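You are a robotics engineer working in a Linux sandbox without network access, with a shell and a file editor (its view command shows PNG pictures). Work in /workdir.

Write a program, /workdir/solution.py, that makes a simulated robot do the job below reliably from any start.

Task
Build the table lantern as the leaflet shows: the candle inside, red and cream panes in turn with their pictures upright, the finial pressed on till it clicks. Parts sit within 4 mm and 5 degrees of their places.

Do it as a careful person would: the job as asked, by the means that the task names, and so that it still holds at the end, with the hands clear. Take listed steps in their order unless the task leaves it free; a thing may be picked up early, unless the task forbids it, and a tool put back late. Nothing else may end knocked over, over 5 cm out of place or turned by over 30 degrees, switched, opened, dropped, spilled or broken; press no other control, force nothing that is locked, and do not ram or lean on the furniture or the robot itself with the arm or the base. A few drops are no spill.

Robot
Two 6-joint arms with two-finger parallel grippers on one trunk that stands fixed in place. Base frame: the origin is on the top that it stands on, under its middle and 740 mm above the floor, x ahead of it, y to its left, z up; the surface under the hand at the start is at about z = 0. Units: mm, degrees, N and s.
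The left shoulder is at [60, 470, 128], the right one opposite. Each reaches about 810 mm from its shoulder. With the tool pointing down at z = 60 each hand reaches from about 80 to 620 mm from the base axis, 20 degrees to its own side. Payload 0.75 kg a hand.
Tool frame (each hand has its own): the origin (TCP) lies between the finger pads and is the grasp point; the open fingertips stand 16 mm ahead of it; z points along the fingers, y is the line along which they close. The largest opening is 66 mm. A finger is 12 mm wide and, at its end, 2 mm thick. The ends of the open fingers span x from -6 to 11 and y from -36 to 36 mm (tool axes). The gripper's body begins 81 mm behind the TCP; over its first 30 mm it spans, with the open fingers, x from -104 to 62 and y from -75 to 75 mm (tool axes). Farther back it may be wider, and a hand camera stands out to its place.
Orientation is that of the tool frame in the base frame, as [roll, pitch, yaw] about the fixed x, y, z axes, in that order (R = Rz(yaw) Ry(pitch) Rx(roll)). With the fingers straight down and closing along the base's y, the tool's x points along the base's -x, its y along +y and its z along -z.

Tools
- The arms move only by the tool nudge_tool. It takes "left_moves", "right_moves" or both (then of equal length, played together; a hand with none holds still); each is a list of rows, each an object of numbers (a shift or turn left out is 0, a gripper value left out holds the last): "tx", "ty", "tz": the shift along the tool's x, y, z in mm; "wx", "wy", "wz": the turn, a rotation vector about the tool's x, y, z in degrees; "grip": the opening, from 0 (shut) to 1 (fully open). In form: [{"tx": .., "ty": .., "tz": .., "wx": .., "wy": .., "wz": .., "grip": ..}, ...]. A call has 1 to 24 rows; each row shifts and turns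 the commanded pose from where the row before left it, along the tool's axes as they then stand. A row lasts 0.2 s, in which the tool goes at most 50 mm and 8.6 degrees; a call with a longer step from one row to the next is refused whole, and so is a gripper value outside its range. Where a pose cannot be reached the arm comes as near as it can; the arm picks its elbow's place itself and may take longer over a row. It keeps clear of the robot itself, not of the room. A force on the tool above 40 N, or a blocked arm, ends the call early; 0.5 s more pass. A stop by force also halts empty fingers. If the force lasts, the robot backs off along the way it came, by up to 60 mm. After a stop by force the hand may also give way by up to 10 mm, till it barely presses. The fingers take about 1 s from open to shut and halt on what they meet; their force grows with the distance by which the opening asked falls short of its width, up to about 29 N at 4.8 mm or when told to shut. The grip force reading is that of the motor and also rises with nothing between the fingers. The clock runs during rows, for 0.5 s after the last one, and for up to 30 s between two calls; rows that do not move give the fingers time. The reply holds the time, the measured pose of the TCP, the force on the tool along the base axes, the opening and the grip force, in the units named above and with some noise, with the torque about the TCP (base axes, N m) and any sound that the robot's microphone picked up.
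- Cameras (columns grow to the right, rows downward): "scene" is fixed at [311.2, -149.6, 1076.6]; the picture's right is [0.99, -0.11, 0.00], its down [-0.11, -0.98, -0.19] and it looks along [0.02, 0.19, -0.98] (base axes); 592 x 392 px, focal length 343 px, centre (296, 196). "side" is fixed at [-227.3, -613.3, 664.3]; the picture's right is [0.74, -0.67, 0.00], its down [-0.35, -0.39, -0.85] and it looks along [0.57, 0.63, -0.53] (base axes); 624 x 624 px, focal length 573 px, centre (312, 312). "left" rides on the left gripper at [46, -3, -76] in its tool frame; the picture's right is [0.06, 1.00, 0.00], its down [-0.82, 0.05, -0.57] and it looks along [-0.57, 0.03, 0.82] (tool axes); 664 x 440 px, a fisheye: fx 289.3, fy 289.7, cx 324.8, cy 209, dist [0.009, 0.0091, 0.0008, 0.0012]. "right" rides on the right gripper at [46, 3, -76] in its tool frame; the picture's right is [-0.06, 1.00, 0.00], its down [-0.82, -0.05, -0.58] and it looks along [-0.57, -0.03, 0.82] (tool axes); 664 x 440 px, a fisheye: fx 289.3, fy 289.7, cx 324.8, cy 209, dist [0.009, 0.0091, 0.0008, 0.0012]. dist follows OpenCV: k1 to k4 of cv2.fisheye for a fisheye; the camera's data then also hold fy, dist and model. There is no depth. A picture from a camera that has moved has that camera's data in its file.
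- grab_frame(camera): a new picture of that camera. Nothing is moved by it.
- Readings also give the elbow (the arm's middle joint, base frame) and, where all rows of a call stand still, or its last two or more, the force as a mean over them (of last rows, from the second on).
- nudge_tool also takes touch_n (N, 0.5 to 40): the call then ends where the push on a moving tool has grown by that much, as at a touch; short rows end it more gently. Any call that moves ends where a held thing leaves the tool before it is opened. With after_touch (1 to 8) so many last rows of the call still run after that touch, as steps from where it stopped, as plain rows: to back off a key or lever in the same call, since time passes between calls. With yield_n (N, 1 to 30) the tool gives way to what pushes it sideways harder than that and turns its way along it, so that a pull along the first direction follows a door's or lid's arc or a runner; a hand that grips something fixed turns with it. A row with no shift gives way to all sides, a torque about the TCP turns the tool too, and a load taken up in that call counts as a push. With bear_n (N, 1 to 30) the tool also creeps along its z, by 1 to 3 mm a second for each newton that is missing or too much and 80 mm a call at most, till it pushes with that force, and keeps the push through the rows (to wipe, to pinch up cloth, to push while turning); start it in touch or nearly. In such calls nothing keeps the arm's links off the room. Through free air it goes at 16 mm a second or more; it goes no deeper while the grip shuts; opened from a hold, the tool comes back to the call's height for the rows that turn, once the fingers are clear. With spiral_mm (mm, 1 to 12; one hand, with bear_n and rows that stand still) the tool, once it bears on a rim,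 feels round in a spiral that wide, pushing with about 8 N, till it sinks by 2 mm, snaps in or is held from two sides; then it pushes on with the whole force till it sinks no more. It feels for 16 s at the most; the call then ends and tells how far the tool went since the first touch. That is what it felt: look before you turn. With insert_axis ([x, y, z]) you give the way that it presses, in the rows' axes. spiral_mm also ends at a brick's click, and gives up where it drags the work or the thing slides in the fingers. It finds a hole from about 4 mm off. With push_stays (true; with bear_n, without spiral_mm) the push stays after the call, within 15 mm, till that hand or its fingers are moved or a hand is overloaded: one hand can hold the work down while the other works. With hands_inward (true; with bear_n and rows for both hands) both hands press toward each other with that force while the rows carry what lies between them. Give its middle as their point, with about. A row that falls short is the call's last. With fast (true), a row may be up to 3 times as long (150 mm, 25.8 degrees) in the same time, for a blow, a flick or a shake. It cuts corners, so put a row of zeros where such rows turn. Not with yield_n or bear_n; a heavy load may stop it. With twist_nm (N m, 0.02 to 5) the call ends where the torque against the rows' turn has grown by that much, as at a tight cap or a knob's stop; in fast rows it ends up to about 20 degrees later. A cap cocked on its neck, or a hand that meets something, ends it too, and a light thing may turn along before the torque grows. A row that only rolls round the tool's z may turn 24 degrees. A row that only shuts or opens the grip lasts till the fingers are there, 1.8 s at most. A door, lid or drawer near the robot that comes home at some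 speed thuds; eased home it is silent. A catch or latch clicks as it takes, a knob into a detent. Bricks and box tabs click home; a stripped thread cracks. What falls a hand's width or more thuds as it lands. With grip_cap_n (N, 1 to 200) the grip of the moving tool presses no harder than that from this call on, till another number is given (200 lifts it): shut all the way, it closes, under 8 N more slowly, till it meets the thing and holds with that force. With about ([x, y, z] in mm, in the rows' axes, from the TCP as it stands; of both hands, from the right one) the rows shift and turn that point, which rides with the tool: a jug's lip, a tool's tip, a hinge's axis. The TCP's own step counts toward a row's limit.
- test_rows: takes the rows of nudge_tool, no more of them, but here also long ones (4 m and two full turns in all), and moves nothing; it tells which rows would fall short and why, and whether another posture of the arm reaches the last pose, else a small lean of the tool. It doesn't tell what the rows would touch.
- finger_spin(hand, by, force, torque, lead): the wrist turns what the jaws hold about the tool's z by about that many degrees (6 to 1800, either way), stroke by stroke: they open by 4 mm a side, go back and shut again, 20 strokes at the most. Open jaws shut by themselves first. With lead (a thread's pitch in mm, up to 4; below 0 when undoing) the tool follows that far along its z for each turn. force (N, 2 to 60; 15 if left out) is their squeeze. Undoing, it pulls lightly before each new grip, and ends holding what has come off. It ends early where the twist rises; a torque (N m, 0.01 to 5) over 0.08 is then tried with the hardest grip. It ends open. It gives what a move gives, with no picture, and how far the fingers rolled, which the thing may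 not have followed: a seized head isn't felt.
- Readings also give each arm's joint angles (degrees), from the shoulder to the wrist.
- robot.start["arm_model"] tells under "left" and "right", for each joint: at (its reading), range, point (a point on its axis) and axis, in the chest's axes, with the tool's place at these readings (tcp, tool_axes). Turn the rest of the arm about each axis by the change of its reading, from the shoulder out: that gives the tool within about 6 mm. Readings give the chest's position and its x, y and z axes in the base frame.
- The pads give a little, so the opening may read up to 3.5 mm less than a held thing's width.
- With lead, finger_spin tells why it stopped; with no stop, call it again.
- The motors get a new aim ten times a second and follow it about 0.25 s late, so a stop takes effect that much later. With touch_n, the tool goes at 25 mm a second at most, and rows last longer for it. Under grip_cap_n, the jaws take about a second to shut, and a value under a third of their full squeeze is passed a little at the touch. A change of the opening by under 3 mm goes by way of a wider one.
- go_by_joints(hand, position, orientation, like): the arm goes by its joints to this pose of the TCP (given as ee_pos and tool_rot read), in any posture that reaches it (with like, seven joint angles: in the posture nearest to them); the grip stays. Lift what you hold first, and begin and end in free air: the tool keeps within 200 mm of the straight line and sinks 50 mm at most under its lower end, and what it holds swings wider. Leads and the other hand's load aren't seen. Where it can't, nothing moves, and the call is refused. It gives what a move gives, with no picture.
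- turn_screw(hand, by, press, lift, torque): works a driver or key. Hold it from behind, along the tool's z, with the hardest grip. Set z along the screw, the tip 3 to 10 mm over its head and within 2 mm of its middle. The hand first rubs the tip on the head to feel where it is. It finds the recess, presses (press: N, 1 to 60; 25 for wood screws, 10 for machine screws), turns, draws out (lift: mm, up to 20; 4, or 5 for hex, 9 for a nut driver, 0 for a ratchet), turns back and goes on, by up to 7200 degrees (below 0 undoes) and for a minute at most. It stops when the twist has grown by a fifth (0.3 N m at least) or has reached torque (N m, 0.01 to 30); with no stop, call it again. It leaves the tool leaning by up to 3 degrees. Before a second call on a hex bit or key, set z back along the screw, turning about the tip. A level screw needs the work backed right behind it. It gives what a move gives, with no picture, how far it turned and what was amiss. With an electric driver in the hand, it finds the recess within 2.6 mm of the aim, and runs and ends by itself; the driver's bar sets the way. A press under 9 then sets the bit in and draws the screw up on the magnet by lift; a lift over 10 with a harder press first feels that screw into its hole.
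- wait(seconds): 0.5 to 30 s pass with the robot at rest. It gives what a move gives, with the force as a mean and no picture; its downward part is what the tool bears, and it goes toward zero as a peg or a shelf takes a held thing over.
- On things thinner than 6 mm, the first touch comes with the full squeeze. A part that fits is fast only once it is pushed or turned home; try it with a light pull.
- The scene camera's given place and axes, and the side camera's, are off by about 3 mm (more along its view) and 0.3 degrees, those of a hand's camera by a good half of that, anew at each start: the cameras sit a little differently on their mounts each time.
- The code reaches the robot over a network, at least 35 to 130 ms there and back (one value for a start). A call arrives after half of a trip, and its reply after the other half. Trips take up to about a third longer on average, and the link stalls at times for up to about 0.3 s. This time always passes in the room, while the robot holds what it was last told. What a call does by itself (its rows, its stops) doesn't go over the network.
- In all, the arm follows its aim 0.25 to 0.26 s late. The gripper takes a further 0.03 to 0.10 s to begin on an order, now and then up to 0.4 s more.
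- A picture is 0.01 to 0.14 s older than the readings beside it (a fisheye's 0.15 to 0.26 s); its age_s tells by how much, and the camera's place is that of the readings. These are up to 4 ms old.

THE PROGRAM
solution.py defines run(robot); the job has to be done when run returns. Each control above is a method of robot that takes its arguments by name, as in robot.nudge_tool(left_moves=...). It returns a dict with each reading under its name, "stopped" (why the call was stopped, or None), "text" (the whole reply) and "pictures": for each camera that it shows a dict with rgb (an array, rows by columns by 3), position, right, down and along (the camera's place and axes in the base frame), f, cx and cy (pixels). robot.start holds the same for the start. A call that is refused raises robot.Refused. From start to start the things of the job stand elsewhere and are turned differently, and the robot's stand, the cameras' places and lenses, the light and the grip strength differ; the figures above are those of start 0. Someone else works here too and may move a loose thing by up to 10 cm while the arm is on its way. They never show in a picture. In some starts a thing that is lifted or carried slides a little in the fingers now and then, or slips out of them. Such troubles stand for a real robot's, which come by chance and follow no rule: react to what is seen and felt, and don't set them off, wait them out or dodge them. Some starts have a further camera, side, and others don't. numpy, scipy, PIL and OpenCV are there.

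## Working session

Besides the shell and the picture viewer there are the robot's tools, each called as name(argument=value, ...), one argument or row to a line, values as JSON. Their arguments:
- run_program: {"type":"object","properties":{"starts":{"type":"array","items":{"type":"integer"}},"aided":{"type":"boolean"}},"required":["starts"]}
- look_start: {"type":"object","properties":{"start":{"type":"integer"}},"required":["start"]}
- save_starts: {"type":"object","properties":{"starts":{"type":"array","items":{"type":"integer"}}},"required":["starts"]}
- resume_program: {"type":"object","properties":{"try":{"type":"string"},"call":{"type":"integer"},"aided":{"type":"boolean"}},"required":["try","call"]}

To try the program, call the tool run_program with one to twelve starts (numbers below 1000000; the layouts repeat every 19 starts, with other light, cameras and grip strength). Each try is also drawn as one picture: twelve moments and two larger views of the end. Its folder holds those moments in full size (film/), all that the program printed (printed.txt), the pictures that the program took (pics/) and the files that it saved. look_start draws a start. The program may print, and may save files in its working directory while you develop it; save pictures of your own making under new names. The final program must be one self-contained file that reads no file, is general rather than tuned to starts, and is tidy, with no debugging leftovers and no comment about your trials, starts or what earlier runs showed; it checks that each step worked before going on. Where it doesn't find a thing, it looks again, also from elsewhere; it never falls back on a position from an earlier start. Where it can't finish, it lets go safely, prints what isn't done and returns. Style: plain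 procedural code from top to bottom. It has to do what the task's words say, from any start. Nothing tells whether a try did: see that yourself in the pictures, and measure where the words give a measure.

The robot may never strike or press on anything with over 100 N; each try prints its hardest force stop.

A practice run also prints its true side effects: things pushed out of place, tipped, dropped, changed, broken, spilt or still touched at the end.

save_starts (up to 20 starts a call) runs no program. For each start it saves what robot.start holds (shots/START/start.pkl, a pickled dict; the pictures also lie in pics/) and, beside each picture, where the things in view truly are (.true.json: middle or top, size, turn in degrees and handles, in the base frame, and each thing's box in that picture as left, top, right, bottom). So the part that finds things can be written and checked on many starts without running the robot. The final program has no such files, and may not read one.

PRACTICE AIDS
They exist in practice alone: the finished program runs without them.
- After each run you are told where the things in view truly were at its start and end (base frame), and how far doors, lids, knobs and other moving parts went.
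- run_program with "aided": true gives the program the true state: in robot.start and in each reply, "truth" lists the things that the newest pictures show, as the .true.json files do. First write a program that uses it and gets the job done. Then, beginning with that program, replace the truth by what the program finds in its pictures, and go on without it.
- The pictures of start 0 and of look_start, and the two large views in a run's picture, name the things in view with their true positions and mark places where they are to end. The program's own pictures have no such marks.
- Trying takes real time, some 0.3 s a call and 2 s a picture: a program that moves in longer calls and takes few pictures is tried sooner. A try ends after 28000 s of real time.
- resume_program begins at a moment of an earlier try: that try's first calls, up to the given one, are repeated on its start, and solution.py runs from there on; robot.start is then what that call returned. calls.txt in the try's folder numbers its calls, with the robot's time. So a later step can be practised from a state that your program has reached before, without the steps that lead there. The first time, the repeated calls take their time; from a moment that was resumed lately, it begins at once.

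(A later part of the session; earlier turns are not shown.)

```bash
cd /workdir && sed -n 370,385p core.py; sed -n 700,1150p core.py
```

```text
HOLE_RING, HOLE_RADIUS, WELL_RADIUS = 66.0, 4.9, 20.0
SLOT_RING, SLOT_HALF_LENGTH, SLOT_HALF_WIDTH = 57.13, 25.6, 3.1
FLOOR = 10.0

FINGER = [solid([(9, -0.7, 17.5), (-3, -0.7, 17.5), (9, 3, 17.5), (-3, 3, 17.5),
                 (18, 0.5, -33), (-18, 0.5, -33), (18, 24, -31), (-18, 24, -31)]),
          solid(np.r_[box(-18, 18, 0.5, 24, -34, -31), box(-29, 29, 3, 28, -56, -44), box(-29, 29, 3, 45, -80, -70)])]


def finger_bodies(tool, opening):
    sides = [tool @ np.diag([1, s, 1, 1]) @ pose((0, opening / 2, 0)) for s in (1, -1)]
    return [(piece, side) for side in sides for piece in FINGER]


def cavity_rims():
    """The rims of the slots, the holes and the well, each with a test for being inside it."""

def unexplained(view, T):
    slack = spread_of(0.5, 0.25, T, view['T'][:3, 3])
    return slack @ slack.T + np.diag([0.1] * 3 + [0.1] * 3) ** 2


def doubt(world, view, T, name=None, extra=np.zeros((6, 6))):
    """One-sigma motions by which a thing may seem out of its expected place T in a hand's picture."""
    rates = error_rates(world, view, T[:3, 3], world['x'], name)
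    return np.linalg.cholesky(rates @ world['P'] @ rates.T + unexplained(view, T) + extra @ extra.T)


def learn(world, view, name, found):
    """Takes in that a hand's picture showed the named thing as found."""
    side, x = view['side'], world['x']
    in_camera = inv(view['T']) @ found['T']
    noise = 2 * found['spread'] @ found['spread'].T + unexplained(view, found['T'])
    for _ in range(3):
        seen = tool_pose(world, side, view['q'], x) @ camera_mount(world, side, x) @ in_camera
        rates = error_rates(world, view, seen[:3, 3], x, name)
        gain = world['P'] @ rates.T @ inv(rates @ world['P'] @ rates.T + noise)
        x = world['x'] + gain @ (gap(seen, thing_pose(world, name, x)) + rates @ (x - world['x']))
    P = world['P'] - gain @ rates @ world['P']
    world['x'], world['P'] = x, (P + P.T) / 2
    aim_view(world, view)
    found['T'] = view['T'] @ in_camera


def aim_view(world, view):
    view['tool'] = tool_pose(world, view['side'], view['q'])
    view['T'] = view['tool'] @ camera_mount(world, view['side'])
    view['blocks'] = finger_bodies(view['tool'], view['opening'])


def take_picture(world, camera):
    reply = world['robot'].grab_frame(camera=camera)
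    world['sounds'] += str(reply.get('heard', ''))
    return make_view(reply['pictures'][camera])


def hand_view(world, side):
    """A picture from a hand's camera once the arm has come to rest."""
    take_reply(world, world['robot'].wait(seconds=0.5))
    view = take_picture(world, side)
    view.update(side=side, q=world[side]['q'].copy(), opening=world[side]['opening'])
    aim_view(world, view)
    return view


# ---------------------------------------------------------------- moving
# A joint stays stuck till its aim is some way off, and then trails it by that much. arm['lag'] holds
# this lag for moving backwards and forwards; it is added to every aim and learned anew from each move.
LAG_LIMIT = np.array([0.5, 1.4, 1.0, 1.0, 0.7, 0.5])


def nudge(world, side, rows, aim):
    """Plays rows that end at the aim. False if the robot stopped early."""
    try:
        reply = world['robot'].nudge_tool(**{side + '_moves': list(rows)})
    except world['robot'].Refused as why:
        raise Trouble('a move of the %s arm was refused (%s)' % (side, why))
    take_reply(world, reply)
    world[side]['aim'] = read_pose(reply, side) if reply['stopped'] else aim
    return not reply['stopped']


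def send(world, side, aims):
    """Plays the aims (poses in the terms of the readings). False if the robot stopped early."""
    rows = []
    for aim in aims:
        rows += rows_between(rows[-1][1] if rows else world[side]['aim'], aim)
    for k in range(0, len(rows), 24):
        some, ends = zip(*rows[k:k + 24])
        if not nudge(world, side, some, ends[-1]):
            return False
    return True


def set_grip(world, side, opening):
    rows = [dict(grip=float(np.clip(opening / 66.0, 0, 1))), dict(tx=0.0), dict(tx=0.0)]
    if not nudge(world, side, rows, world[side]['aim']) and opening > 0:
        nudge(world, side, rows, world[side]['aim'])


def drive(world, side, path, learning=True):
    """Moves the joints through the readings in path, with their lag made good."""
    arm = world[side]
    path = np.array([arm['q']] + list(path))
    way, turning_point, aims = np.zeros(6), path[0].copy(), []
    for q in path[1:]:
        change = q - turning_point
        moving = (np.abs(change) > 0.02) | (change * way > 0)
        way = np.where(moving, np.sign(change), way)
        turning_point = np.where(moving, q, turning_point)
        aim = turning_point + arm['lag'].mean(0) + way * (arm['lag'][1] - arm['lag'][0]) / 2
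        aims.append(forward(arm['chain'], aim))
    arm['way'] = way
    if not send(world, side, aims):
        return False
    if learning and np.abs(path[-1] - arm['q']).max() > 4:
        arm['aim'] = forward(arm['chain'], arm['q'] + aim - path[-1])
        return False
    for j in np.flatnonzero(way) if learning else []:
        k = int(way[j] > 0)
        stuck = way[j] * (arm['q'][j] - path[0, j]) < 0.03 and len(path) == 2
        arm['lag'][k, j] += np.clip(aim[j] - arm['q'][j] - arm['lag'][k, j], -1, 1) * (1.0 if stuck else 0.7)
    arm['lag'] = arm['lag'].mean(0) + np.outer([-1, 1], np.clip((arm['lag'][1] - arm['lag'][0]) / 2, 0.08, LAG_LIMIT))
    return True


def go_on(world, side, path):
    """Carries the last move on through the path. No joint turns back, so that its lag stays the same."""
    arm = world[side]
    aim = solve(arm['chain'], arm['aim'], arm['q'])
    changes = np.array(path) - arm['q']
    changes[(changes * arm['way'] < 0) & (np.abs(changes[-1]) < 0.2)] = 0
    return send(world, side, [forward(arm['chain'], aim + change) for change in changes])


def line_path(world, side, poses, stride=30.0, swing=6.0, start=None):
    """Joint readings along straight lines through the poses, or None if one is out of reach."""
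    q = world[side]['q'] if start is None else start
    here, path = tool_pose(world, side, q), []
    for T in poses:
        d = gap(T, here)
        count = int(max(1, np.ceil(norm(d[:3]) / stride), np.ceil(norm(d[3:]) / swing)))
        for k in range(count):
            q = joints_for(world, side, moved(here, d * (k + 1) / count), q)
            if q is None:
                return None
            path.append(q)
        here = T
    return path


# ---------------------------------------------------------------- finding things by their colours
# A picture is laid out as a map of the table at a thing's height. The thing is where the map has
# its colour within its shape and not around it.

MAP_STEP, MAP_CORNER, MAP_SIZE = 2.5, np.array([-150.0, -560.0]), (320, 448)
MAP_POINTS = MAP_CORNER + MAP_STEP * np.stack(np.indices(MAP_SIZE), -1)
ROUND_THINGS = {'plinth': (20, 78, 86, 100), 'roof': (21, 84, 92, 106), 'candle': (57, 15, 24, 32), 'finial': (16, 10, 17, 24)}
USUAL_TABLE = (0.05, -0.17, 4.85)
TRAY, RACK_TRAY, RACK_TRAY_SHIFT, TRAY_FLOOR, TRAY_RIM = (142, 132), (143, 141), -15, 5.0, 13.0


def ramp(value, low, high):
    return np.clip((value - low) / (high - low), 0, 1)


def tints(view):
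    """Each pixel's redness, blueness and brightness, as logarithms relative to the table's."""
    if 'tints' not in view:
        rgb = np.maximum(view['rgb'], 4)
        tint = np.log(np.stack([rgb[..., 0] / rgb[..., 1], rgb[..., 2] / rgb[..., 1], rgb.mean(2)], -1))
        pixels = project(view, np.insert(MAP_POINTS[60:240:3, 40:-40:3].reshape(-1, 2), 2, 0, axis=1))
        table = sample(tint, pixels[in_picture(view, pixels)])
        table = table[(np.abs(table - USUAL_TABLE) < (0.12, 0.14, 0.55)).all(1)]
        view['tints'] = tint - np.float32(np.median(table, 0) if len(table) > 200 else USUAL_TABLE)
    return np.moveaxis(view['tints'], 2, 0)


def likeness(view, name):
    red, blue, bright = tints(view)
    if name == 'plinth':
        return ramp(red, 0.05, 0.15) * ramp(red, 0.85, 0.7) * ramp(bright, 0.25, 0.1)
    if name == 'roof':
        return ramp(red, 0.2, 0.75)
    if name == 'finial':
        return ramp(blue, -0.2, -0.55) * ramp(red + blue / 2, 0.25, 0.05)
    if name == 'tray':
        return ramp(red, -0.08, -0.2) * ramp(bright, -1.5, -1.1)
    if name == 'leaflet':
        return ramp(bright, -0.1, 0.5)
    return ramp(bright, -0.1, 0.5) * ramp(blue, 0.0, -0.08) * ramp(blue, -0.45, -0.3)


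def match(views, name, z, shapes, bodies=()):
    """For each place on the map, how well the best of the shapes (inside, around) fits, and which."""
    points = np.insert(MAP_POINTS.reshape(-1, 2), 2, z, axis=1)
    total, weight = np.zeros((len(shapes),) + MAP_SIZE), np.zeros((len(shapes),) + MAP_SIZE)
    for view in views:
        seen = in_sight(view, points, bodies).reshape(MAP_SIZE).astype(np.float32)
        like = seen * sample(likeness(view, name).astype(np.float32), project(view, points)).reshape(MAP_SIZE)
        for k, masks in enumerate(shapes):
            sums = [[cv2.filter2D(image, -1, mask / np.float32(mask.sum()), borderType=cv2.BORDER_CONSTANT)
                     for image in (like, seen)] for mask in masks]
            (inside, inside_seen), (around, around_seen) = sums
            trust = ramp(np.minimum(inside_seen, around_seen), 0.3, 0.8)
            total[k] += trust * (inside / np.maximum(inside_seen, 0.1) - around / np.maximum(around_seen, 0.1))
            weight[k] += trust
    score = total / np.maximum(weight, 1)
    return score.max(0), score.argmax(0)


def shape_grid(reach, yaw=0.0):
    steps = np.arange(-int(reach / MAP_STEP), int(reach / MAP_STEP) + 1) * MAP_STEP
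    x, y = np.meshgrid(steps, steps, indexing='ij')
    c, s = np.cos(yaw * DEG), np.sin(yaw * DEG)
    return c * x + s * y, c * y - s * x


def round_places(views, name, bodies=(), count=5, about=None, level=0.0):
    """The likeliest places of a round thing, best first, each as (score, place)."""
    z, inner, near, far = ROUND_THINGS[name]
    r = np.hypot(*shape_grid(far))
    score = match(views, name, level + z, [(r <= inner, (r >= near) & (r <= far))], bodies)[0]
    if about is not None:
        score[norm(MAP_POINTS - about, axis=2) > 30] = -1
    places = []
    for _ in range(count):
        best = np.unravel_index(score.argmax(), MAP_SIZE)
        places.append((score[best], MAP_POINTS[best]))
        score[norm(MAP_POINTS - MAP_POINTS[best], axis=2) < near] = -1
    return places


def best_turned(views, name, z, shape, reach, allowed):
    """The score and pose of a thing that stands about square to the robot."""
    yaws = np.arange(-21, 22, 3)
    score, which = match(views, name, z, [shape(*shape_grid(reach, yaw)) for yaw in yaws])
    best = np.unravel_index(np.where(allowed, score, -1).argmax(), MAP_SIZE)
    return score[best], flat(*MAP_POINTS[best], 0, yaws[which[best]])


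def tray_shape(x, y):
    edge = np.maximum(np.abs(x) - TRAY[0], np.abs(y) - TRAY[1])
    return (edge < 0) & (edge > -12), (edge > 0) & (edge < 12)


def rack_shape(x, y):
    edge = np.maximum(np.abs(x - RACK_TRAY_SHIFT) - RACK_TRAY[0], np.abs(y) - RACK_TRAY[1])
    bars = np.any([(np.abs(x - at) < half) & (np.abs(y) < BAR_HALF_LENGTH) for at, half in BARS], 0)
    return (edge < 0) & ~bars & ((edge > -12) | (np.abs(y) > 80)), ((edge > 0) & (edge < 12)) | bars


def leaflet_shape(x, y):
    return (np.abs(y) < 200) & (x > 0) & (x < 15), (np.abs(y) < 200) & (x < 0) & (x > -15)


# ---------------------------------------------------------------- the parts and the room around them
# A part has a pose, 'at', in a frame: that of a large thing, of a hand, or of the table (None).

def column(radius, z0, z1, count=10):
    return np.r_[ring(radius, z0, count), ring(radius, z1, count)]


PAD = np.array([2.5, 0, 10])


def make_holds(grip, pitches, widths, style='top', cost=0.0):
    """Ways to hold a part with the TCP at grip, the better ones first. Only those of the style 'top' serve to mount it.
    widths: the opening to take it, while it is held, and to let it go."""
    return [dict(zip(('open', 'width', 'let go'), widths), grasp=grip_pose(grip, 0, pitch), tilt=0, rolls=(0,), slant=False,
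                 style=style, cost=cost + 0.25 * rank) for rank, pitch in enumerate(pitches)]


def side_holds(height, angles, widths):
    """Ways to stand up a part that lies on its side. angles: the tool's pitch to the part's axis, and the
    part's tilt when it is set down; from a small tilt it falls onto its foot."""
    return [dict(hold, grasp=hold['grasp'] @ pose(-PAD), tilt=tilt) for pitch, tilt in angles
            for hold in make_holds((0, 0, height), [pitch], widths, 'side', 0.5)]


def lying_holds(height, widths, skew=0):
    """Ways to move a part that lies on its side, held across or, with a skew of 90, from end to end.
    Next to a wall it is taken with the fingers' very tips, and with the hand rolled about its axis."""
    reaches = [(PAD[2], (0, 20, -20, 32, -32, 44, -44), 2.0)] if skew else [(PAD[2], (0,), 0.0), (16.5, (0, 15, -15, 30, -30), 1.5)]
    return [dict(hold, grasp=turned(hold['grasp'], skew) @ pose((-PAD[0], 0, -reach)), tilt=sign * 90, rolls=rolls, slant=True)
            for reach, rolls, cost in reaches for lean in (0, 20, -20, 35, -35, 50, -50)[:1 if skew else None] for sign in (1, -1)
            for hold in make_holds((0, 0, height), [sign * 90 + lean], widths, 'lying', cost + abs(lean) / 40)]


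def make_kind(outline, hulls, turns, holds, depths, play):
    """turns: how many turns about its axis leave it alike.
    depths: how far it goes into its seat, and how far the hand takes it. play: its room in the seat."""
    return dict(outline=outline, bodies=[solid(hull) for hull in hulls], skin=np.concatenate(hulls),
                turns=np.arange(turns) * 360.0 / turns, holds=holds, hold=holds[0],
                depth=depths[0], carried=depths[1], play=play)


CANDLE_WIDTHS, FINIAL_WIDTHS = (62, 36.3, 50), (38, 24.4, 36)
KINDS = {
    'candle': make_kind(candle_outline, [column(18.8, 0, 57), column(3, 57, 74, 5)], 24,
                        make_holds((0, 0, 48), (10, 20, 30), CANDLE_WIDTHS)
                        + side_holds(38, [(65, 10), (-60, -14), (55, 5), (-50, -8), (70, 14)], CANDLE_WIDTHS)
                        + lying_holds(30, (50, 36.3, 50)), (16.0, 15.0), 1.3),
    'pane': make_kind(pane_outline, [np.concatenate([box(-2.2, 2.2, -y, y, 0.2, 112.7) for y in (8, 24.45)])], 2,
                      make_holds((0, 0, 112), (20, 25, 15, 30), (62, 48.4, 55)), (16.0, 11.5), 0.9),
    'post': make_kind(post_outline, [column(6.2, PEG, POST_HEIGHT - PEG), column(3, 0, POST_HEIGHT, 5)], 24,
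                      make_holds((-2, 0, 124.5), (20, 28), (30, 11.7, 22)), (12.0, 7.5), 2.2),
    'roof': make_kind(roof_outline, [np.concatenate([ring(r, 0, 18) for r in (25, 50, 71)] + [column(82, 0, 14, 6)]),
                                     np.r_[column(95, 14, 17, 6), ring(82, 14, 6, 30), ring(24, 39)], column(16.5, 39, 57.7)], 6,
                      make_holds((0, 0, 62), (10, 20), (60, 33.3, 50)), (12.0, 12.0), 2.5),
    'finial': make_kind(finial_outline, [column(12.5, 0, 15), column(7, 15, 36, 6)], 24,
                        make_holds((0, 0, 21), (10, 20, 0, 30), FINIAL_WIDTHS)
                        + make_holds((0, 0, 36), (10, 20, 0), (32, 16.6, 32), 'ball', 0.8)
                        + side_holds(9, [(65, 22), (-60, -27), (55, 14), (-50, -18), (70, 27)], FINIAL_WIDTHS)
                        + lying_holds(8, (34, 24.4, 36)) + lying_holds(19.5, (50, 37.3, 50), 90), (13.0, 13.0), 1.2)}

POST_TURNS = np.r_[0, np.arange(75, 286, 15)]
SWAYING_BODIES = {'candle': solid(column(19.5, 0, 57, 16)), 'post': solid(column(7.5, PEG, POST_HEIGHT)),
                  'pane': solid(np.r_[box(-2.6, 2.6, -24.8, 24.8, 16, 17), box(-6.5, 6.5, -25.8, 25.8, 113, 114)])}

ROOF_LEVEL = 126.0
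CANDLE_SEAT, ROOF_SEAT, FINIAL_SEAT = flat(0, 0, FLOOR), flat(0, 0, ROOF_LEVEL), flat(0, 0, KNOB_TOP)
PANE_SEATS = [flat(0, 0, FLOOR, 30 + 60 * k) @ flat(SLOT_RING, 0) for k in range(6)]
POST_SEATS = [flat(0, 0, DECK - PEG, 60 * k) @ flat(HOLE_RING, 0) for k in range(6)]
RACKED_PANES = [flat(x, y, 5) for x in (0, 90) for y in (-90, 0, 90)]
RACKED_POSTS = [flat(-105, y, 7) for y in np.arange(-112.5, 113, 45)]

PLINTH_BODIES = [solid(column(PLINTH_RADIUS - 0.3, 0, DECK - 0.3, 6)), solid(column(FLANGE_RADIUS, 0, FLANGE_TOP, 6))]
TRUNK_BODIES = [solid(column(58, 0, 110)), solid(column(34, 0, 900))]
LEAFLET_BODY = solid([(x, y, z) for y in (-230, 230) for x, z in ((-4, 0), (160, 285), (160, 0))])
WALL_BODIES = [solid(box(370, 500, -1200, 500, 0, 900)), solid(box(-800, 500, 325, 500, 0, 900))]


def rim_bodies(half_x, half_y):
    return [solid(box(*sorted((s * half_x, s * (half_x - 5))), -half_y, half_y, 0, TRAY_RIM)) for s in (1, -1)] \
        + [solid(box(-half_x, half_x, *sorted((s * half_y, s * (half_y - 5))), 0, TRAY_RIM)) for s in (1, -1)]


TRAY_BODIES, RACK_TRAY_BODIES = rim_bodies(*TRAY), rim_bodies(*RACK_TRAY)


def add_part(world, name, kind, frame, at):
    part = dict(KINDS[kind], name=name, kind=kind, frame=frame, at=at, home=(frame, at), seat=None,
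                found=True, seated=False, tries=0, misses=[])
    world['parts'].append(part)
    return part


def part_named(world, name):
    return next(part for part in world['parts'] if part['name'] == name)


def held_part(world, side):
    return next((part for part in world['parts'] if part['frame'] == side), None)


def frame_pose(world, frame):
    if frame is None:
        return np.eye(4)
    return tool_pose(world, frame) if frame in SIDES else thing_pose(world, frame)


def part_pose(world, part):
    return frame_pose(world, part['frame']) @ part['at']


def note_place(world, part, frame, at):
    if part['kind'] == 'roof':
        set_thing(world, 'roof', frame_pose(world, frame) @ at, 1.5, 1)
        frame, at = 'roof', np.eye(4)
    part.update(frame=frame, at=at, found=True)


def middle_of(world, part):
    return apply(part_pose(world, part), (0, 0, part['skin'][:, 2].max() / 2))


def resting(T):
    """Pose T of a round part without its turn about its own axis: upright, or tipped about its level y axis."""
    if lean_of(T) < 8:
        return flat(*T[:3, 3])
    return flat(*T[:3, 3], bearing_of(T[:3, 2])) @ pose(turn=(0, lean_of(T), 0))


def tipped(part, tilt):
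    """The part's pose when it is tipped about its y axis, with its lowest point at the height 0."""
    T = pose(turn=(0, tilt, 0))
    return raised(T, -apply(T, part['skin'])[:, 2].min()) if tilt else T


def work_bodies(world, without=(), held=False):
    """The things on the table, as (planes, pose)."""
    bodies = []
    for name, pieces in (('plinth', PLINTH_BODIES), ('rack', BAR_BODIES)):
        if name in world['known'] and name not in without:
            bodies += [(body, thing_pose(world, name)) for body in pieces]
    for part in world['parts']:
        if part['found'] and part['name'] not in without and (held or part['frame'] not in SIDES):
            bodies += [(body, part_pose(world, part)) for body in part['bodies']]
    return bodies


def tray_bodies(world):
    bodies = [] if world['tray'] is None else [(body, world['tray']) for body in TRAY_BODIES]
    if 'rack' in world['known']:
        bodies += [(body, thing_pose(world, 'rack') @ flat(RACK_TRAY_SHIFT, 0)) for body in RACK_TRAY_BODIES]
    return bodies


def wall_bodies(world):
    """The robot's trunk, the leaflet, and the walls of the corner in which the rack stands."""
    bodies = [(body, np.eye(4)) for body in TRUNK_BODIES]
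    if world['leaflet'] is not None:
        bodies.append((LEAFLET_BODY, world['leaflet']))
    if 'rack' in world['known']:
        bodies += [(body, thing_pose(world, 'rack')) for body in WALL_BODIES]
    return bodies


def stacked(bodies):
    """All the bodies' planes in base axes, as one array."""
    planes = [planes @ inv(T) for planes, T in bodies] or [np.array([[0, 0, 0, 1e3]])]
    most = max(map(len, planes))
    return np.array([np.resize(some, (most, 4)) for some in planes], np.float32)


def distances(stack, points):
    """How far each point is from the nearest body, or a little less."""
    lifted = np.c_[points, np.ones(len(points))].astype(np.float32)
    return (stack.reshape(-1, 4) @ lifted.T).reshape(stack.shape[:2] + (-1,)).max(1).min(0)


def slab_points(x0, x1, y0, y1, levels):
    x, y = np.linspace(x0, x1, int((x1 - x0) / 12) + 2), np.linspace(y0, y1, int((y1 - y0) / 12) + 2)
    return [(a, b, z) for z in levels for a in x for b in y if z == levels[0] or a in x[[0, -1]] or b in y[[0, -1]]]


HAND_POINTS = np.array(slab_points(-40, 40, -75, 75, (-81, -125)) + slab_points(-104, 62, -28, 28, (-81, -135))
                       + slab_points(50, 62, -22, 22, (-66,)))
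FINGER_POINTS = np.array([(x * half, y * thick, z) for z, half, thick in (
    (17, 8, 3), (8, 10, 7), (-4, 12, 12), (-18, 15, 18), (-32, 18, 24), (-50, 29, 30), (-70, 29, 45))
    for x in (-1, 0, 1) for y in (0, 1)])
LIMB_RADIUS, ELBOW_RADIUS, WRIST_LENGTH = 40.0, 76.0, 200.0


def finger_points(opening):
    one = FINGER_POINTS + (0, opening / 2, 0)
    return np.r_[one, one * (1, -1, 1)]


def limb_points(world, side, q):
    joints = links(world[side]['chain'], q)[2]
    return np.r_[np.linspace(joints[1], joints[2], 4)[2:], np.linspace(joints[2], joints[4], 8)[1:], joints[5:]]


def arm_bodies(world, side):
    """Rough bodies of an arm, for what it hides from the scene camera."""
    joints = links(world[side]['chain'], world[side]['q'])[2]
    lump = box(-35, 35, -35, 35, -35, 35)
    return [(solid(np.r_[lump + joints[a], lump + joints[b]]), np.eye(4)) for a, b in ((1, 2), (2, 4), (4, 5))] \
        + [(solid(np.r_[HAND_POINTS, finger_points(66)]), tool_pose(world, side))]


# ---------------------------------------------------------------- choosing postures and ways

MARGIN = 16.0
JOINT_ROOM, JOINT_EASE = np.array([5, 5, 27, 5, 3, 8]), np.array([20, 20, 25, 20, 15, 60])
```

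```bash
cd /workdir && sed -n 1150,1712p core.py
```

```text
JOINT_ROOM, JOINT_EASE = np.array([5, 5, 27, 5, 3, 8]), np.array([20, 20, 25, 20, 15, 60])


def shoulder_of(world, side):
    return world[side]['chain']['points'][1]


def joint_cost(world, side, q):
    """Grows as joints near their limits or the arm is stretched; infinite where that is too near."""
    if q is None:
        return np.inf
    limits = world[side]['chain']['range']
    room = np.minimum(q - limits[:, 0], limits[:, 1] - q) - JOINT_ROOM
    if (room < 0).any() or q[4] < 15:
        return np.inf
    return (np.maximum(1 - room / JOINT_EASE, 0) ** 2).sum() + (q[3] / 60) ** 2


def joints_at(world, side, T):
    """The readings for a tool pose with the elbow up and the wrist bent down, or None."""
    wrist = apply(T, (0, 0, -WRIST_LENGTH)) - shoulder_of(world, side)
    if norm(wrist) > 605:
        return None
    chain, bend = world[side]['chain'], 2 * np.arccos(norm(wrist) / 606) / DEG
    slope = np.arcsin(wrist[2] / norm(wrist)) / DEG - bend / 2
    guess = np.array([bearing_of(wrist) * chain['axes'][0, 2], 79 - slope - bend, bend + 11, 0, 80 + slope, 0])
    tool, axes, _ = links(chain, guess)
    guess[5] = wrap(yaw_of(T) - yaw_of(tool)) * np.sign(axes[5, 2])
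    q = joints_for(world, side, T, guess)
    return None if q is None else wrap(q)


def surroundings(world, without=(), more=()):
    return dict(work=stacked(work_bodies(world, without) + tray_bodies(world) + list(more)), walls=stacked(wall_bodies(world)))


def room_for(around, points, radius=0.0):
    """The room that these points have. The walls' bodies have the margin in them already."""
    return min(distances(around['work'], points).min(), distances(around['walls'], points).min() + MARGIN) - radius


def arm_room(world, side, q, around):
    limbs, hand = limb_points(world, side, q), apply(tool_pose(world, side, q), HAND_POINTS)
    return min(room_for(around, hand), hand[:, 2].min(),
               room_for(around, limbs, LIMB_RADIUS), room_for(around, limbs[1:2], ELBOW_RADIUS))


def stance_cost(world, side, T, lift, around, opening=None, slant=False):
    """How awkward it is to have the tool at T and to draw it back from there."""
    cost = 0.0
    for height, weight in ((lift, 0.5), (0, 1.0)):
        q = joints_at(world, side, backed(T, height, slant))
        cost += weight * joint_cost(world, side, q)
        room = arm_room(world, side, q, around) if cost < np.inf else 0.0
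        if room < MARGIN:
            return np.inf
        cost += weight * max(1 - (room - MARGIN) / 25, 0) ** 2
    if opening is not None:
        room = room_for(around, apply(T, finger_points(opening)))
        cost += 4 * max(1 - room / 12, 0) ** 2 if room > 2.5 else np.inf
    return cost


def easiest(world, side, poses, lift, around, opening=None, slant=False):
    """The cost and the number of the least awkward of these poses of the tool."""
    costs = [stance_cost(world, side, T, lift, around, opening, slant) for T in poses]
    return min(costs), int(np.argmin(costs))


def joint_line(world, side, a, b):
    count = max(norm(tool_pose(world, side, a)[:3, 3] - tool_pose(world, side, b)[:3, 3]) / 36, np.abs(b - a).max() / 6.5)
    return list(np.linspace(a, b, int(count) + 2)[1:])


def moving_room(world, side, q, around):
    """The room of the arm with its fingers and what they hold."""
    points, part = finger_points(world[side]['opening']), held_part(world, side)
    if part:
        points = np.r_[points, apply(part['at'], part['skin'])]
    points = apply(tool_pose(world, side, q), points)
    return min(arm_room(world, side, q, around), room_for(around, points), points[:, 2].min() - TRAY_FLOOR)


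def ways_up(world, side, q, around):
    """Paths straight up from q that end in free air. Beyond its reach the arm swings up from the shoulder."""
    path, ways, room = [q], [], moving_room(world, side, q, around)
    for _ in range(20):
        if room >= MARGIN:
            ways.append(list(path))
        higher = joints_for(world, side, raised(tool_pose(world, side, path[-1]), 12), path[-1])
        straight = joint_cost(world, side, higher) < np.inf
        if not straight:
            higher = path[-1] - (0, 1.5, 0, 0, 0, 0)
        before, room = room, moving_room(world, side, higher, around)
        if len(ways) == 12 or (not straight and room < min(before - 1, MARGIN)):
            break
        path.append(higher)
    return ways


def way_out(world, side, around):
    """A path from where the arm is to where it can go straight up into free air."""
    def ease(q):
        return moving_room(world, side, q, around) + 0.2 * tool_pose(world, side, q)[2, 3] - min(joint_cost(world, side, q), 20)

    path = [world[side]['q']]
    while len(path) < 16 and not ways_up(world, side, path[-1], around):
        path.append(max(path[-1] + np.r_[np.eye(6), -np.eye(6)] * (1, 1, 1.5, 3, 3, 5), key=ease))
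    return path


def route(world, side, start, goal, around):
    """A clear path of joint readings: up, across and down. None if there is none."""
    ups, downs = ways_up(world, side, start, around), ways_up(world, side, goal, around)
    pairs = [(up, down) for up in ups[::2] + ups[-1:] for down in downs[::2] + downs[-1:]]
    for up, down in sorted(pairs, key=lambda pair: len(pair[0]) + len(pair[1]) + 0.1 * abs(len(pair[0]) - len(pair[1]))):
        across = joint_line(world, side, up[-1], down[-1])
        fine = np.linspace(up[-1], down[-1], 2 * len(across) + 1)[1:-1]
        if all(moving_room(world, side, q, around) >= MARGIN - 4 for q in fine):
            corner = [up[-1]] * 2 * (len(up) > 1)
            return up[1:2] + up[2:-1:2] + corner + across + down[:0:-2] + down[1:2] + [goal]
    return None


def park_pose(world, side):
    return grip_pose(shoulder_of(world, side) + (210, 0, 140), 0, 10)


def move(world, side, path, learning=True, mover=None):
    """Follows a path, and makes sure that the arm got through and still has what it held."""
    done = mover(world, side, path) if mover else drive(world, side, path, learning)
    part = held_part(world, side)
    if part and (world[side]['opening'] < 3 or 'left the tool' in str(world['reply']['stopped'])):
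        part.update(frame=None, at=part_pose(world, part), found=False)
        set_grip(world, side, part['hold']['open'])
        raise Trouble('the %s slipped out of the fingers' % part['name'])
    if not done:
        raise Trouble('the %s arm was held up (%s)' % (side, world['reply']['stopped'] or 'it fell short'))


def travel(world, side, T):
    """Takes the tool to T, with the other arm out of the way."""
    park(world, other(side))
    go_round(world, side, T)


def go_round(world, side, T):
    """Takes the tool to T, over and around all that is known."""
    goal, around = joints_at(world, side, T), surroundings(world)
    if goal is None:
        raise Trouble('the %s arm cannot reach there' % side)
    out = way_out(world, side, around)
    path = route(world, side, out[-1], goal, around)
    for y in (0.5, 1.0) if path is None else ():
        via = joints_at(world, side, grip_pose((280, y * shoulder_of(world, side)[1], 300), 0, 20))
        halves = route(world, side, out[-1], via, around), route(world, side, via, goal, around)
        if path is None and None not in halves:
            path = halves[0] + halves[1]
    if path is None:
        raise Trouble('the %s arm has no clear way' % side)
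    move(world, side, out[1:] + path)


def straight(world, side, T, stride=12.0, learning=True, mover=None):
    path = line_path(world, side, [T], stride)
    if path is None:
        raise Trouble('the %s arm cannot reach there' % side)
    move(world, side, path, learning, mover)


def rise(world, side, height, stride=8.0, slant=False):
    straight(world, side, backed(tool_pose(world, side), height, slant), stride)


SLACK = np.array([0.15, 0.15, 0.2, 0.3, 0.25, 0.25])


def settle(world, side, T, tolerance, point=(0, 0, 0), tries=5):
    """Comes down onto T again and again till the point of the tool is well placed.
    Each time all joints back off first, so that they arrive with the same lag."""
    q = joints_for(world, side, T, world[side]['q'])
    above = None if q is None else joints_for(world, side, raised(T, 8), q)
    if above is None:
        raise Trouble('the %s arm cannot reach there' % side)
    back = above + np.sign(above - q) * SLACK
    for k in range(tries):
        move(world, side, [back, back, (back + q) / 2, q])
        miss = apply(tool_pose(world, side), point) - apply(T, point)
        if norm(miss * (1, 1, 0.3)) < tolerance * (1 + 0.15 * k):
            break


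def park(world, side):
    if norm(tool_pose(world, side)[:3, 3] - park_pose(world, side)[:3, 3]) > 40:
        go_round(world, side, park_pose(world, side))


def other(side):
    return SIDES[1 - SIDES.index(side)]


# ---------------------------------------------------------------- looking

def clear_scene_view(world):
    """A picture from the scene camera with both arms drawn back."""
    for side in SIDES:
        park(world, side)
    view = take_picture(world, 'scene')
    view['blocks'] = arm_bodies(world, 'left') + arm_bodies(world, 'right')
    return view


def viewing_pose(world, side, target, swing=0.0, distance=150.0):
    """The cost and the pose for looking at a point, from about swing degrees off the arm's own direction."""
    around, ahead = surroundings(world), bearing_of(target - shoulder_of(world, side)) + swing
    best = np.inf, None
    for extra, far, pitch, turn in sorted(((far / 60 + abs(pitch - 15) / 40 + abs(turn) / 60, far, pitch, turn)
                                           for far in (0, 45, 90, 140) for pitch in (0, 15, 30, 45) for turn in range(-120, 121, 30))):
        if extra < best[0]:
            T = grip_pose(target, ahead + turn, pitch) @ pose((0, 0, -distance - far))
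            cost = extra + stance_cost(world, side, T, 0, around)
            spare = 0 if world[side]['calibrated'] else 25
            if cost < best[0] and moving_room(world, side, joints_at(world, side, T), around) > MARGIN + spare:
                best = cost, T
    return best


def look_at(world, side, target, swing=0.0, distance=150.0):
    """A picture of a point from a hand's camera, or None if the hand can get no view of it."""
    T = viewing_pose(world, side, np.array(target, float), swing, distance)[1]
    if T is None:
        return None
    travel(world, side, T)
    return hand_view(world, side)


def nearest_free_side(world, place):
    sides = [side for side in SIDES if not held_part(world, side)]
    return min(sides, key=lambda side: norm(shoulder_of(world, side)[:2] - place[:2]))


def lantern_outline(world, with_parts=False):
    """The plinth's outline where the parts on it leave it in view. As they may lean, their own edges
    count only if asked for, and then those that move least."""
    parts = [part for part in world['parts'] if part['frame'] == 'plinth' and part['found']]
    cover = [(SWAYING_BODIES[part['kind']], part['at']) for part in parts] + [(PLINTH_BODIES[0], np.eye(4))]

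    def outline(eye):
        edges = plinth_outline(eye)
        edges = [edges[~hidden(eye, edges[:, :3], cover[:-1])]]
        for k, part in enumerate(parts if with_parts else ()):
            more = part['outline'](apply(inv(part['at']), eye))
            more = placed_edges(part['at'], more[(more[:, 2] > 60) == (part['kind'] != 'pane')][::3])
            edges.append(more[~hidden(eye, more[:, :3], cover[:k] + cover[k + 1:])])
        return np.concatenate(edges)

    return outline


def with_load(world, name):
    """The names of a thing and of what moves with it."""
    return [name] + [part['name'] for part in world['parts'] if part['frame'] == name != 'rack']


def outline_in(world, view, name, bodies):
    if name != 'plinth':
        return rack_outline if name == 'rack' else roof_outline
    return lantern_outline(world, len(visible_edges(view, lantern_outline(world), thing_pose(world, name), bodies)) < 35)


def fit_large(world, view, name, yaws=(0,), extra=np.zeros((6, 6))):
    """Fits a large thing's outline in a hand's picture. None if it does not show there."""
    T, bodies = thing_pose(world, name), work_bodies(world, with_load(world, name), held=True)
    outline, spread = outline_in(world, view, name, bodies), 1.5 * doubt(world, view, T, name, extra)
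    found = max((fit([view], outline, turned(T, yaw), spread, bodies) for yaw in yaws), key=lambda r: r['score'])
    share, count = (0.65, 40) if norm(spread[:3], axis=1).max() > 5 else (0.5, 15)
    return found if found['share'] >= share and found['count'] >= count else None


def see(world, view, name):
    """Finds a large thing in a hand's picture and learns from it. Its pose there, or None."""
    found = None if view is None else fit_large(world, view, name)
    if found is None:
        return None
    learn(world, view, name, found)
    return found['T']


def see_lantern(world, view):
    """The plinth's pose; where it is out of the picture, a part on it shows that it has not moved."""
    T, bodies = thing_pose(world, 'plinth'), work_bodies(world, with_load(world, 'plinth'), held=True)
    if len(visible_edges(view, outline_in(world, view, 'plinth', bodies), T, bodies)) >= 25:
        base = see(world, view, 'plinth')
        if base is not None:
            return base
    parts = [part for part in world['parts'] if part['frame'] == 'plinth' and part['found']]
    parts.sort(key=lambda part: -len(visible_edges(view, part['outline'], T @ part['at'], work_bodies(world, [part['name']], True))))
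    for part in parts[:2]:
        seen = see_part(world, view, part, T @ part['at'], 0.4, 1.5)
        if seen is not None and norm((seen - T @ part['at'])[:3, 3]) < 3.5:
            return T
    return None


def see_held(world, view, part, fresh=False):
    """Measures how a part has slid and swung in the fingers. False if it does not show there."""
    spin = 1.0 if len(part['turns']) < 12 else 0.003
    slack = spread_of((0.6, 0.4, 1.5), (0.5, 1.1, spin), np.eye(4), apply(inv(part['grasped']), PAD + (0, 0, 4)))
    fits = []
    for at, size in ((part['at'], 1), (part['grasped'], 4))[fresh:]:
        T = view['tool'] @ at
        fits.append(fit([view], part['outline'], T, size * np.kron(np.eye(2), T[:3, :3]) @ slack, work_bodies(world, [part['name']])))
    best = fits[-1] if fits[-1]['score'] > fits[0]['score'] + 0.05 else fits[0]
    if best['share'] > 0.55:
        part['at'] = inv(view['tool']) @ best['T']
    return best['share'] > 0.55


def see_part(world, view, part, T, shift, lean):
    """Fits a part's outline near T in a hand's picture, and farther off if that fits badly. Its pose there, or None."""
    spin = 1.0 if len(part['turns']) < 12 or lean_of(T) > 20 else 0.003
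    bodies, fits = work_bodies(world, [part['name']], held=True), []
    for size in (lean, 5.0):
        if not fits or fits[0]['share'] < 0.6:
            spread = 1.3 * doubt(world, view, T, part['frame'], spread_of(shift, (size, size, spin * size), T))
            fits.append(fit([view], part['outline'], T, spread, bodies))
    best = fits[-1] if fits[-1]['share'] > 0.6 and fits[-1]['score'] > fits[0]['score'] + 0.1 else fits[0]
    return best['T'] if best['share'] > (0.55 if part['frame'] is None else 0.4) and best['count'] > 20 else None


TRAY_EDGE = np.concatenate([edge_line(np.multiply(a, TRAY + (0,)), np.multiply(b, TRAY + (0,)), np.add(a, b) / 2, 6, 16)
                            for a, b in zip(ring(2 ** 0.5, 0, 4, 45), ring(2 ** 0.5, 0, 4, 135))])


def see_tray(world, view):
    """Corrects the pose of the roof's tray from where its colour ends in a hand's picture."""
    if world['tray'] is None:
        return
    edge, eye, steps = placed_edges(world['tray'], TRAY_EDGE), view['T'][:3, 3], np.arange(-16, 16.1, 0.5)
    outward = edge[:, 6:9]
    edge[:, 2] = np.where(((eye - edge[:, :3]) * outward).sum(1) > 0, 2, TRAY_RIM - 1)
    points = edge[:, None, :3] + steps[:, None] * outward[:, None]
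    green = sample(likeness(view, 'tray').astype(np.float32), project(view, points)) > 0.5
    seen = in_sight(view, points.reshape(-1, 3), work_bodies(world, held=True)).reshape(green.shape).all(1)
    offsets = steps[-1 - green[:, ::-1].argmax(1)]
    trust = (seen & (green.sum(1) > 6) & (offsets < 14)) * (100 / norm(eye - edge[:, :3], axis=1)) ** 4
    rates = np.c_[outward[:, :2], np.cross(edge[:, :3] - world['tray'][:3, 3], outward)[:, 2] * DEG]
    step = np.zeros(3)
    for cut in (20, 8, 4, 2):
        weight = trust / (1 + ((offsets - rates @ step) / cut) ** 2) ** 2
        step = np.linalg.solve((rates.T * weight) @ rates + np.diag([0.03, 0.03, 0.5]), (rates.T * weight) @ offsets)
    world['tray'] = moved(world['tray'], np.r_[step[:2], 0, 0, 0, step[2]])


def middle_pixel(view, name, place, level):
    """The middle of the patch of a loose part's colour that shows at this place on its map."""
    z, far = level + ROUND_THINGS[name][0], 1.35 * ROUND_THINGS[name][3]
    like = likeness(view, name).astype(np.float32)
    for _ in range(3):
        points = np.insert(MAP_POINTS[norm(MAP_POINTS - place, axis=2) < far], 2, z, axis=1)
        weight = sample(like, project(view, points)) ** 2 * in_sight(view, points) + 1e-6
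        place = weight @ points[:, :2] / weight.sum()
    return project(view, np.r_[place, z])


def brassiness(view, points):
    return sample(likeness(view, 'finial').astype(np.float32), project(view, points))


def flame_shows(view, candle, T):
    """Above zero if the picture has the flame's brassy colour where that of the candle at T would stand out from it."""
    flame = apply(T, np.linspace((0, 0, 60), (0, 0, 73), 14))
    behind = on_level(view, project(view, flame), -20.0)
    return (brassiness(view, flame) - 0.25) @ in_sight(view, behind, [(candle['bodies'][0], T)])


def may_be(world, view, part, T):
    """Whether a loose part may be at T: inside nothing else, askew only against something, and the finial all brassy."""
    work, skin, lean = work_bodies(world, [part['name']]), apply(T, part['skin']), lean_of(T)
    propped = distances(stacked(work + tray_bodies(world) + wall_bodies(world)), skin).min() < 10
    brassy = part['kind'] != 'finial' or brassiness(view, apply(T, column(6, 4, 12))).mean() > 0.7
    return brassy and distances(stacked(work), skin).min() > -5 and (propped or lean < 8 or 80 < lean < 110)


def see_loose(world, view, part, place):
    """The pose of the candle or the finial near a place, be it upright, lying or leaning. None if it is not there."""
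    bodies = work_bodies(world, [part['name']], held=True)
    score, place = round_places([view], part['name'], bodies, 1, place, level_at(world, place))[0]
    if score < 0.15:
        return None
    level = level_at(world, place)
    pixel = middle_pixel(view, part['name'], place, level)
    starts, fits = [[(flat(*place, level), spread_of((5, 5, 2.5), (0.7, 0.7, 0.01)))], [], []], []
    for tilt in (90, 30, 60, 110):
        for T in [flat(0, 0, level + 1.5, yaw) @ tipped(part, tilt) for yaw in range(0, 360, 30)]:
            middle = apply(T, (0, 0, 0.4 * part['skin'][:, 2].max()))
            seen = on_level(view, pixel, middle[2])
            T = pose(seen - middle) @ T
            starts[1 if tilt == 90 else 2].append((T, spread_of((4, 4, 2.5), 10, T, seen)))
    for some in starts:
        if not any(found['share'] > 0.72 for found in fits):
            tried = [fit([view], part['outline'], T, spread, bodies) for T, spread in some]
            fits += [found for found in tried if found['share'] > 0.6 and found['count'] > 60 and may_be(world, view, part, found['T'])]
    if not fits:
        return None
    T = max(fits, key=lambda found: found['score'])['T']
    if part['kind'] == 'candle' and lean_of(T) > 45:
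        T = max((T, T @ pose((0, 0, 57), (0, 180, 0))), key=lambda way_round: flame_shows(view, part, way_round))
    return resting(T)


def taken(world, place, name):
    """Whether something else is known to be at this place. Once carried, the candle and the roof may be on the plinth."""
    above = name in ('candle', 'roof') and part_named(world, name)['seat'] is not None
    bodies = work_bodies(world, with_load(world, name) + with_load(world, 'plinth') * above) + wall_bodies(world)[2:]
    return distances(stacked(bodies), np.array([[*place, z] for z in (6, 16)])).min() < 3 or norm(place) < 55


def level_at(world, place):
    """The height of what a thing at this place would stand on."""
    if 'plinth' in world['known'] and norm(thing_pose(world, 'plinth')[:2, 3] - place) < 72:
        return DECK
    trays = [] if world['tray'] is None else [(world['tray'], TRAY)]
    trays.append((thing_pose(world, 'rack') @ flat(RACK_TRAY_SHIFT, 0), RACK_TRAY))
    return TRAY_FLOOR * any((np.abs(apply(inv(T), (*place, 0))[:2]) < half).all() for T, half in trays)


def confirm_large(world, name, place):
    """Goes to see whether the plinth or the roof is at this place, and takes in how it lies; it may be up on a tray's rim."""
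    side, before, roof = nearest_free_side(world, place), thing_pose(world, name), part_named(world, 'roof')
    built = name == 'roof' and roof['seated']
    T = flat(*place, ROOF_LEVEL if built else level_at(world, place) * (name == 'roof'), yaw_of(before))
    if name == 'roof':
        note_place(world, roof, None, T)
    if built:
        set_thing(world, 'plinth', T @ inv(before) @ thing_pose(world, 'plinth'), 10, 8)
    set_thing(world, name, T, 10, 8)
    view, askew = look_at(world, side, T[:3, 3] + (0, 0, 25)), world[side]['calibrated'] and not built
    found = view and fit_large(world, view, name, (0, -15, 15, -30, 30), askew * spread_of((0, 0, 3), (2.5, 2.5, 0)))
    if not found:
        return False
    seen = turned(found['T'], -60 * round(yaw_of(inv(T) @ found['T']) / 60))
    propped = askew and (lean_of(seen) > 2 or seen[2, 3] > T[2, 3] + 4)
    set_thing(world, name, seen if propped else flat(*T[:3, 3], yaw_of(seen)), 10, 8)
    return see(world, view, name) is not None


def confirm_small(world, name, place):
    """Goes to see whether the candle or the finial is at this place, and takes in how it lies."""
    part = part_named(world, name)
    note_place(world, part, None, flat(*place, level_at(world, place)))
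    view = look_at(world, nearest_free_side(world, place), part['at'][:3, 3] + (0, 0, 25), 0, 120)
    if view is None:
        return False
    for large in ('plinth', 'roof'):
        if large in world['known'] and norm(thing_pose(world, large)[:2, 3] - place) < 200:
            see(world, view, large)
    see_tray(world, view)
    T = see_loose(world, view, part, place)
    if T is not None:
        part['at'] = T
    return T is not None


SEARCH_PLACES = [(110, -130), (110, 130), (60, -290), (260, -120), (380, -60), (300, 90), (220, -330), (400, -260),
                 (-30, -180), (-30, 200), (90, 290), (480, 60)]


def likely_places(world, view, name):
    """Where a picture may show the named thing. Places where known things may have lent their colour come last."""
    level = ROOF_LEVEL * (name == 'roof' and part_named(world, name)['seated'])
    z, others = level + ROUND_THINGS[name][0], work_bodies(world, with_load(world, name))

    def lent(at):
        points = on_level(view, project(view, ring(8, z) + (*at, 0)), 0.0)
        return name not in LARGE and hidden(view['T'][:3, 3], points, others).mean() > 0.4

    return sorted([at for score, at in round_places([view], name, count=16, level=level)
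                   if score > 0.25 and not taken(world, at, name)], key=lent)


def locate(world, name, scene=None):
    """Finds the plinth, the roof, the candle or the finial: where it was last, from the scene camera, or with the hands' cameras."""
    tried, part = [], {} if name == 'plinth' else part_named(world, name)
    last = [] if scene else [middle_of(world, part)[:2] if part else thing_pose(world, name)[:2, 3]]
    search = sorted(SEARCH_PLACES, key=lambda place: sum(norm(at - place) for at in last))
    for k, place in enumerate(last + [None] + search):
        part['found'] = False
        if place is not None:
            view = look_at(world, nearest_free_side(world, np.array(place)), (*place, 0), 0, 260)
        else:
            view = scene or clear_scene_view(world)
        places = [at for at in (likely_places(world, view, name) if view else []) if sum(norm(at - old) < 25 for old in tried) < 2]
        for at in places[:2] + last * (k == 0):
            tried.append(at)
            if (confirm_large if name in LARGE else confirm_small)(world, name, at):
                return
            part['found'] = False
    raise Trouble('the %s cannot be found' % name)


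def find_rack(world):
    """Measures the rack with the left hand's camera, and tells the red panes from the cream ones."""
    for swing, distance in ((30, 230), (0, 260), (60, 260)):
        view = look_at(world, 'left', apply(thing_pose(world, 'rack'), (0, 0, 20)), swing, distance)
        if see(world, view, 'rack') is not None:
            break
    else:
        raise Trouble('the rack cannot be found')
    panes = [part for part in world['parts'] if part['kind'] == 'pane']
    face = np.array([(0, y, z) for y in range(-18, 19, 6) for z in range(70, 105, 6)])
    red = np.ascontiguousarray(tints(view)[0])
    redness = [np.median(sample(red, project(view, apply(part_pose(world, pane), face)))) for pane in panes]
    for rank, k in enumerate(np.argsort(redness)[::-1]):
        panes[k].update(name='%s pane %d' % ('red' if rank < 3 else 'cream', rank % 3 + 1), red=rank < 3)


def find_trays(world, scene):
    """Finds the rack, the roof's tray and the leaflet, roughly."""
    for place in (None, (300, 200), (250, 300)):
        view = scene if place is None else look_at(world, 'left', (*place, 0), 0, 330)
        score, rack = best_turned([view], 'tray', 8, rack_shape, 230, MAP_POINTS[..., 1] > 0) if view else (0, None)
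        if score > 0.3:
            break
    else:
        raise Trouble('the rack cannot be found')
    set_thing(world, 'rack', rack, 8, 2.5)
    score, tray = best_turned([scene], 'tray', 8, tray_shape, 220, norm(MAP_POINTS - rack[:2, 3], axis=2) > 250)
    world['tray'] = tray if score > 0.3 else None
    score, leaflet = best_turned([scene], 'leaflet', 8, leaflet_shape, 210, MAP_POINTS[..., 0] > rack[0, 3] + 100)
    world['leaflet'] = leaflet if score > 0.15 else None


def survey(world):
    """Finds everything, and from several views of the plinth how each arm's readings are off."""
    world.update(parts=[], known=set())
    for side in SIDES:
        if tool_pose(world, side)[2, 3] < 240:
            drive(world, side, joint_line(world, side, world[side]['q'], world[side]['q'] - (0, 8, 0, 0, 0, 0)))
        park(world, side)
    scene = clear_scene_view(world)
    find_trays(world, scene)
    add_part(world, 'candle', 'candle', None, np.eye(4))['found'] = False
    for k, at in enumerate(RACKED_PANES):
        add_part(world, 'pane %d' % (k + 1), 'pane', 'rack', at)
    for k, at in enumerate(RACKED_POSTS):
        add_part(world, 'post %d' % (k + 1), 'post', 'rack', at)
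    for name in ('roof', 'finial'):
        add_part(world, name, name, None, np.eye(4))['found'] = False
    locate(world, 'plinth', scene)
    for side in ('right', 'left'):
        for swing, distance in ((0, 190), (-55, 150), (55, 140)):
            view = look_at(world, side, apply(thing_pose(world, 'plinth'), (0, 0, DECK)), swing, distance)
            if view and see(world, view, 'plinth') is None:
                locate(world, 'plinth')
        world[side]['calibrated'] = True
        if side == 'right':
            locate(world, 'roof', scene)
    find_rack(world)
    for name in ('finial', 'candle'):
        locate(world, name, scene)
```

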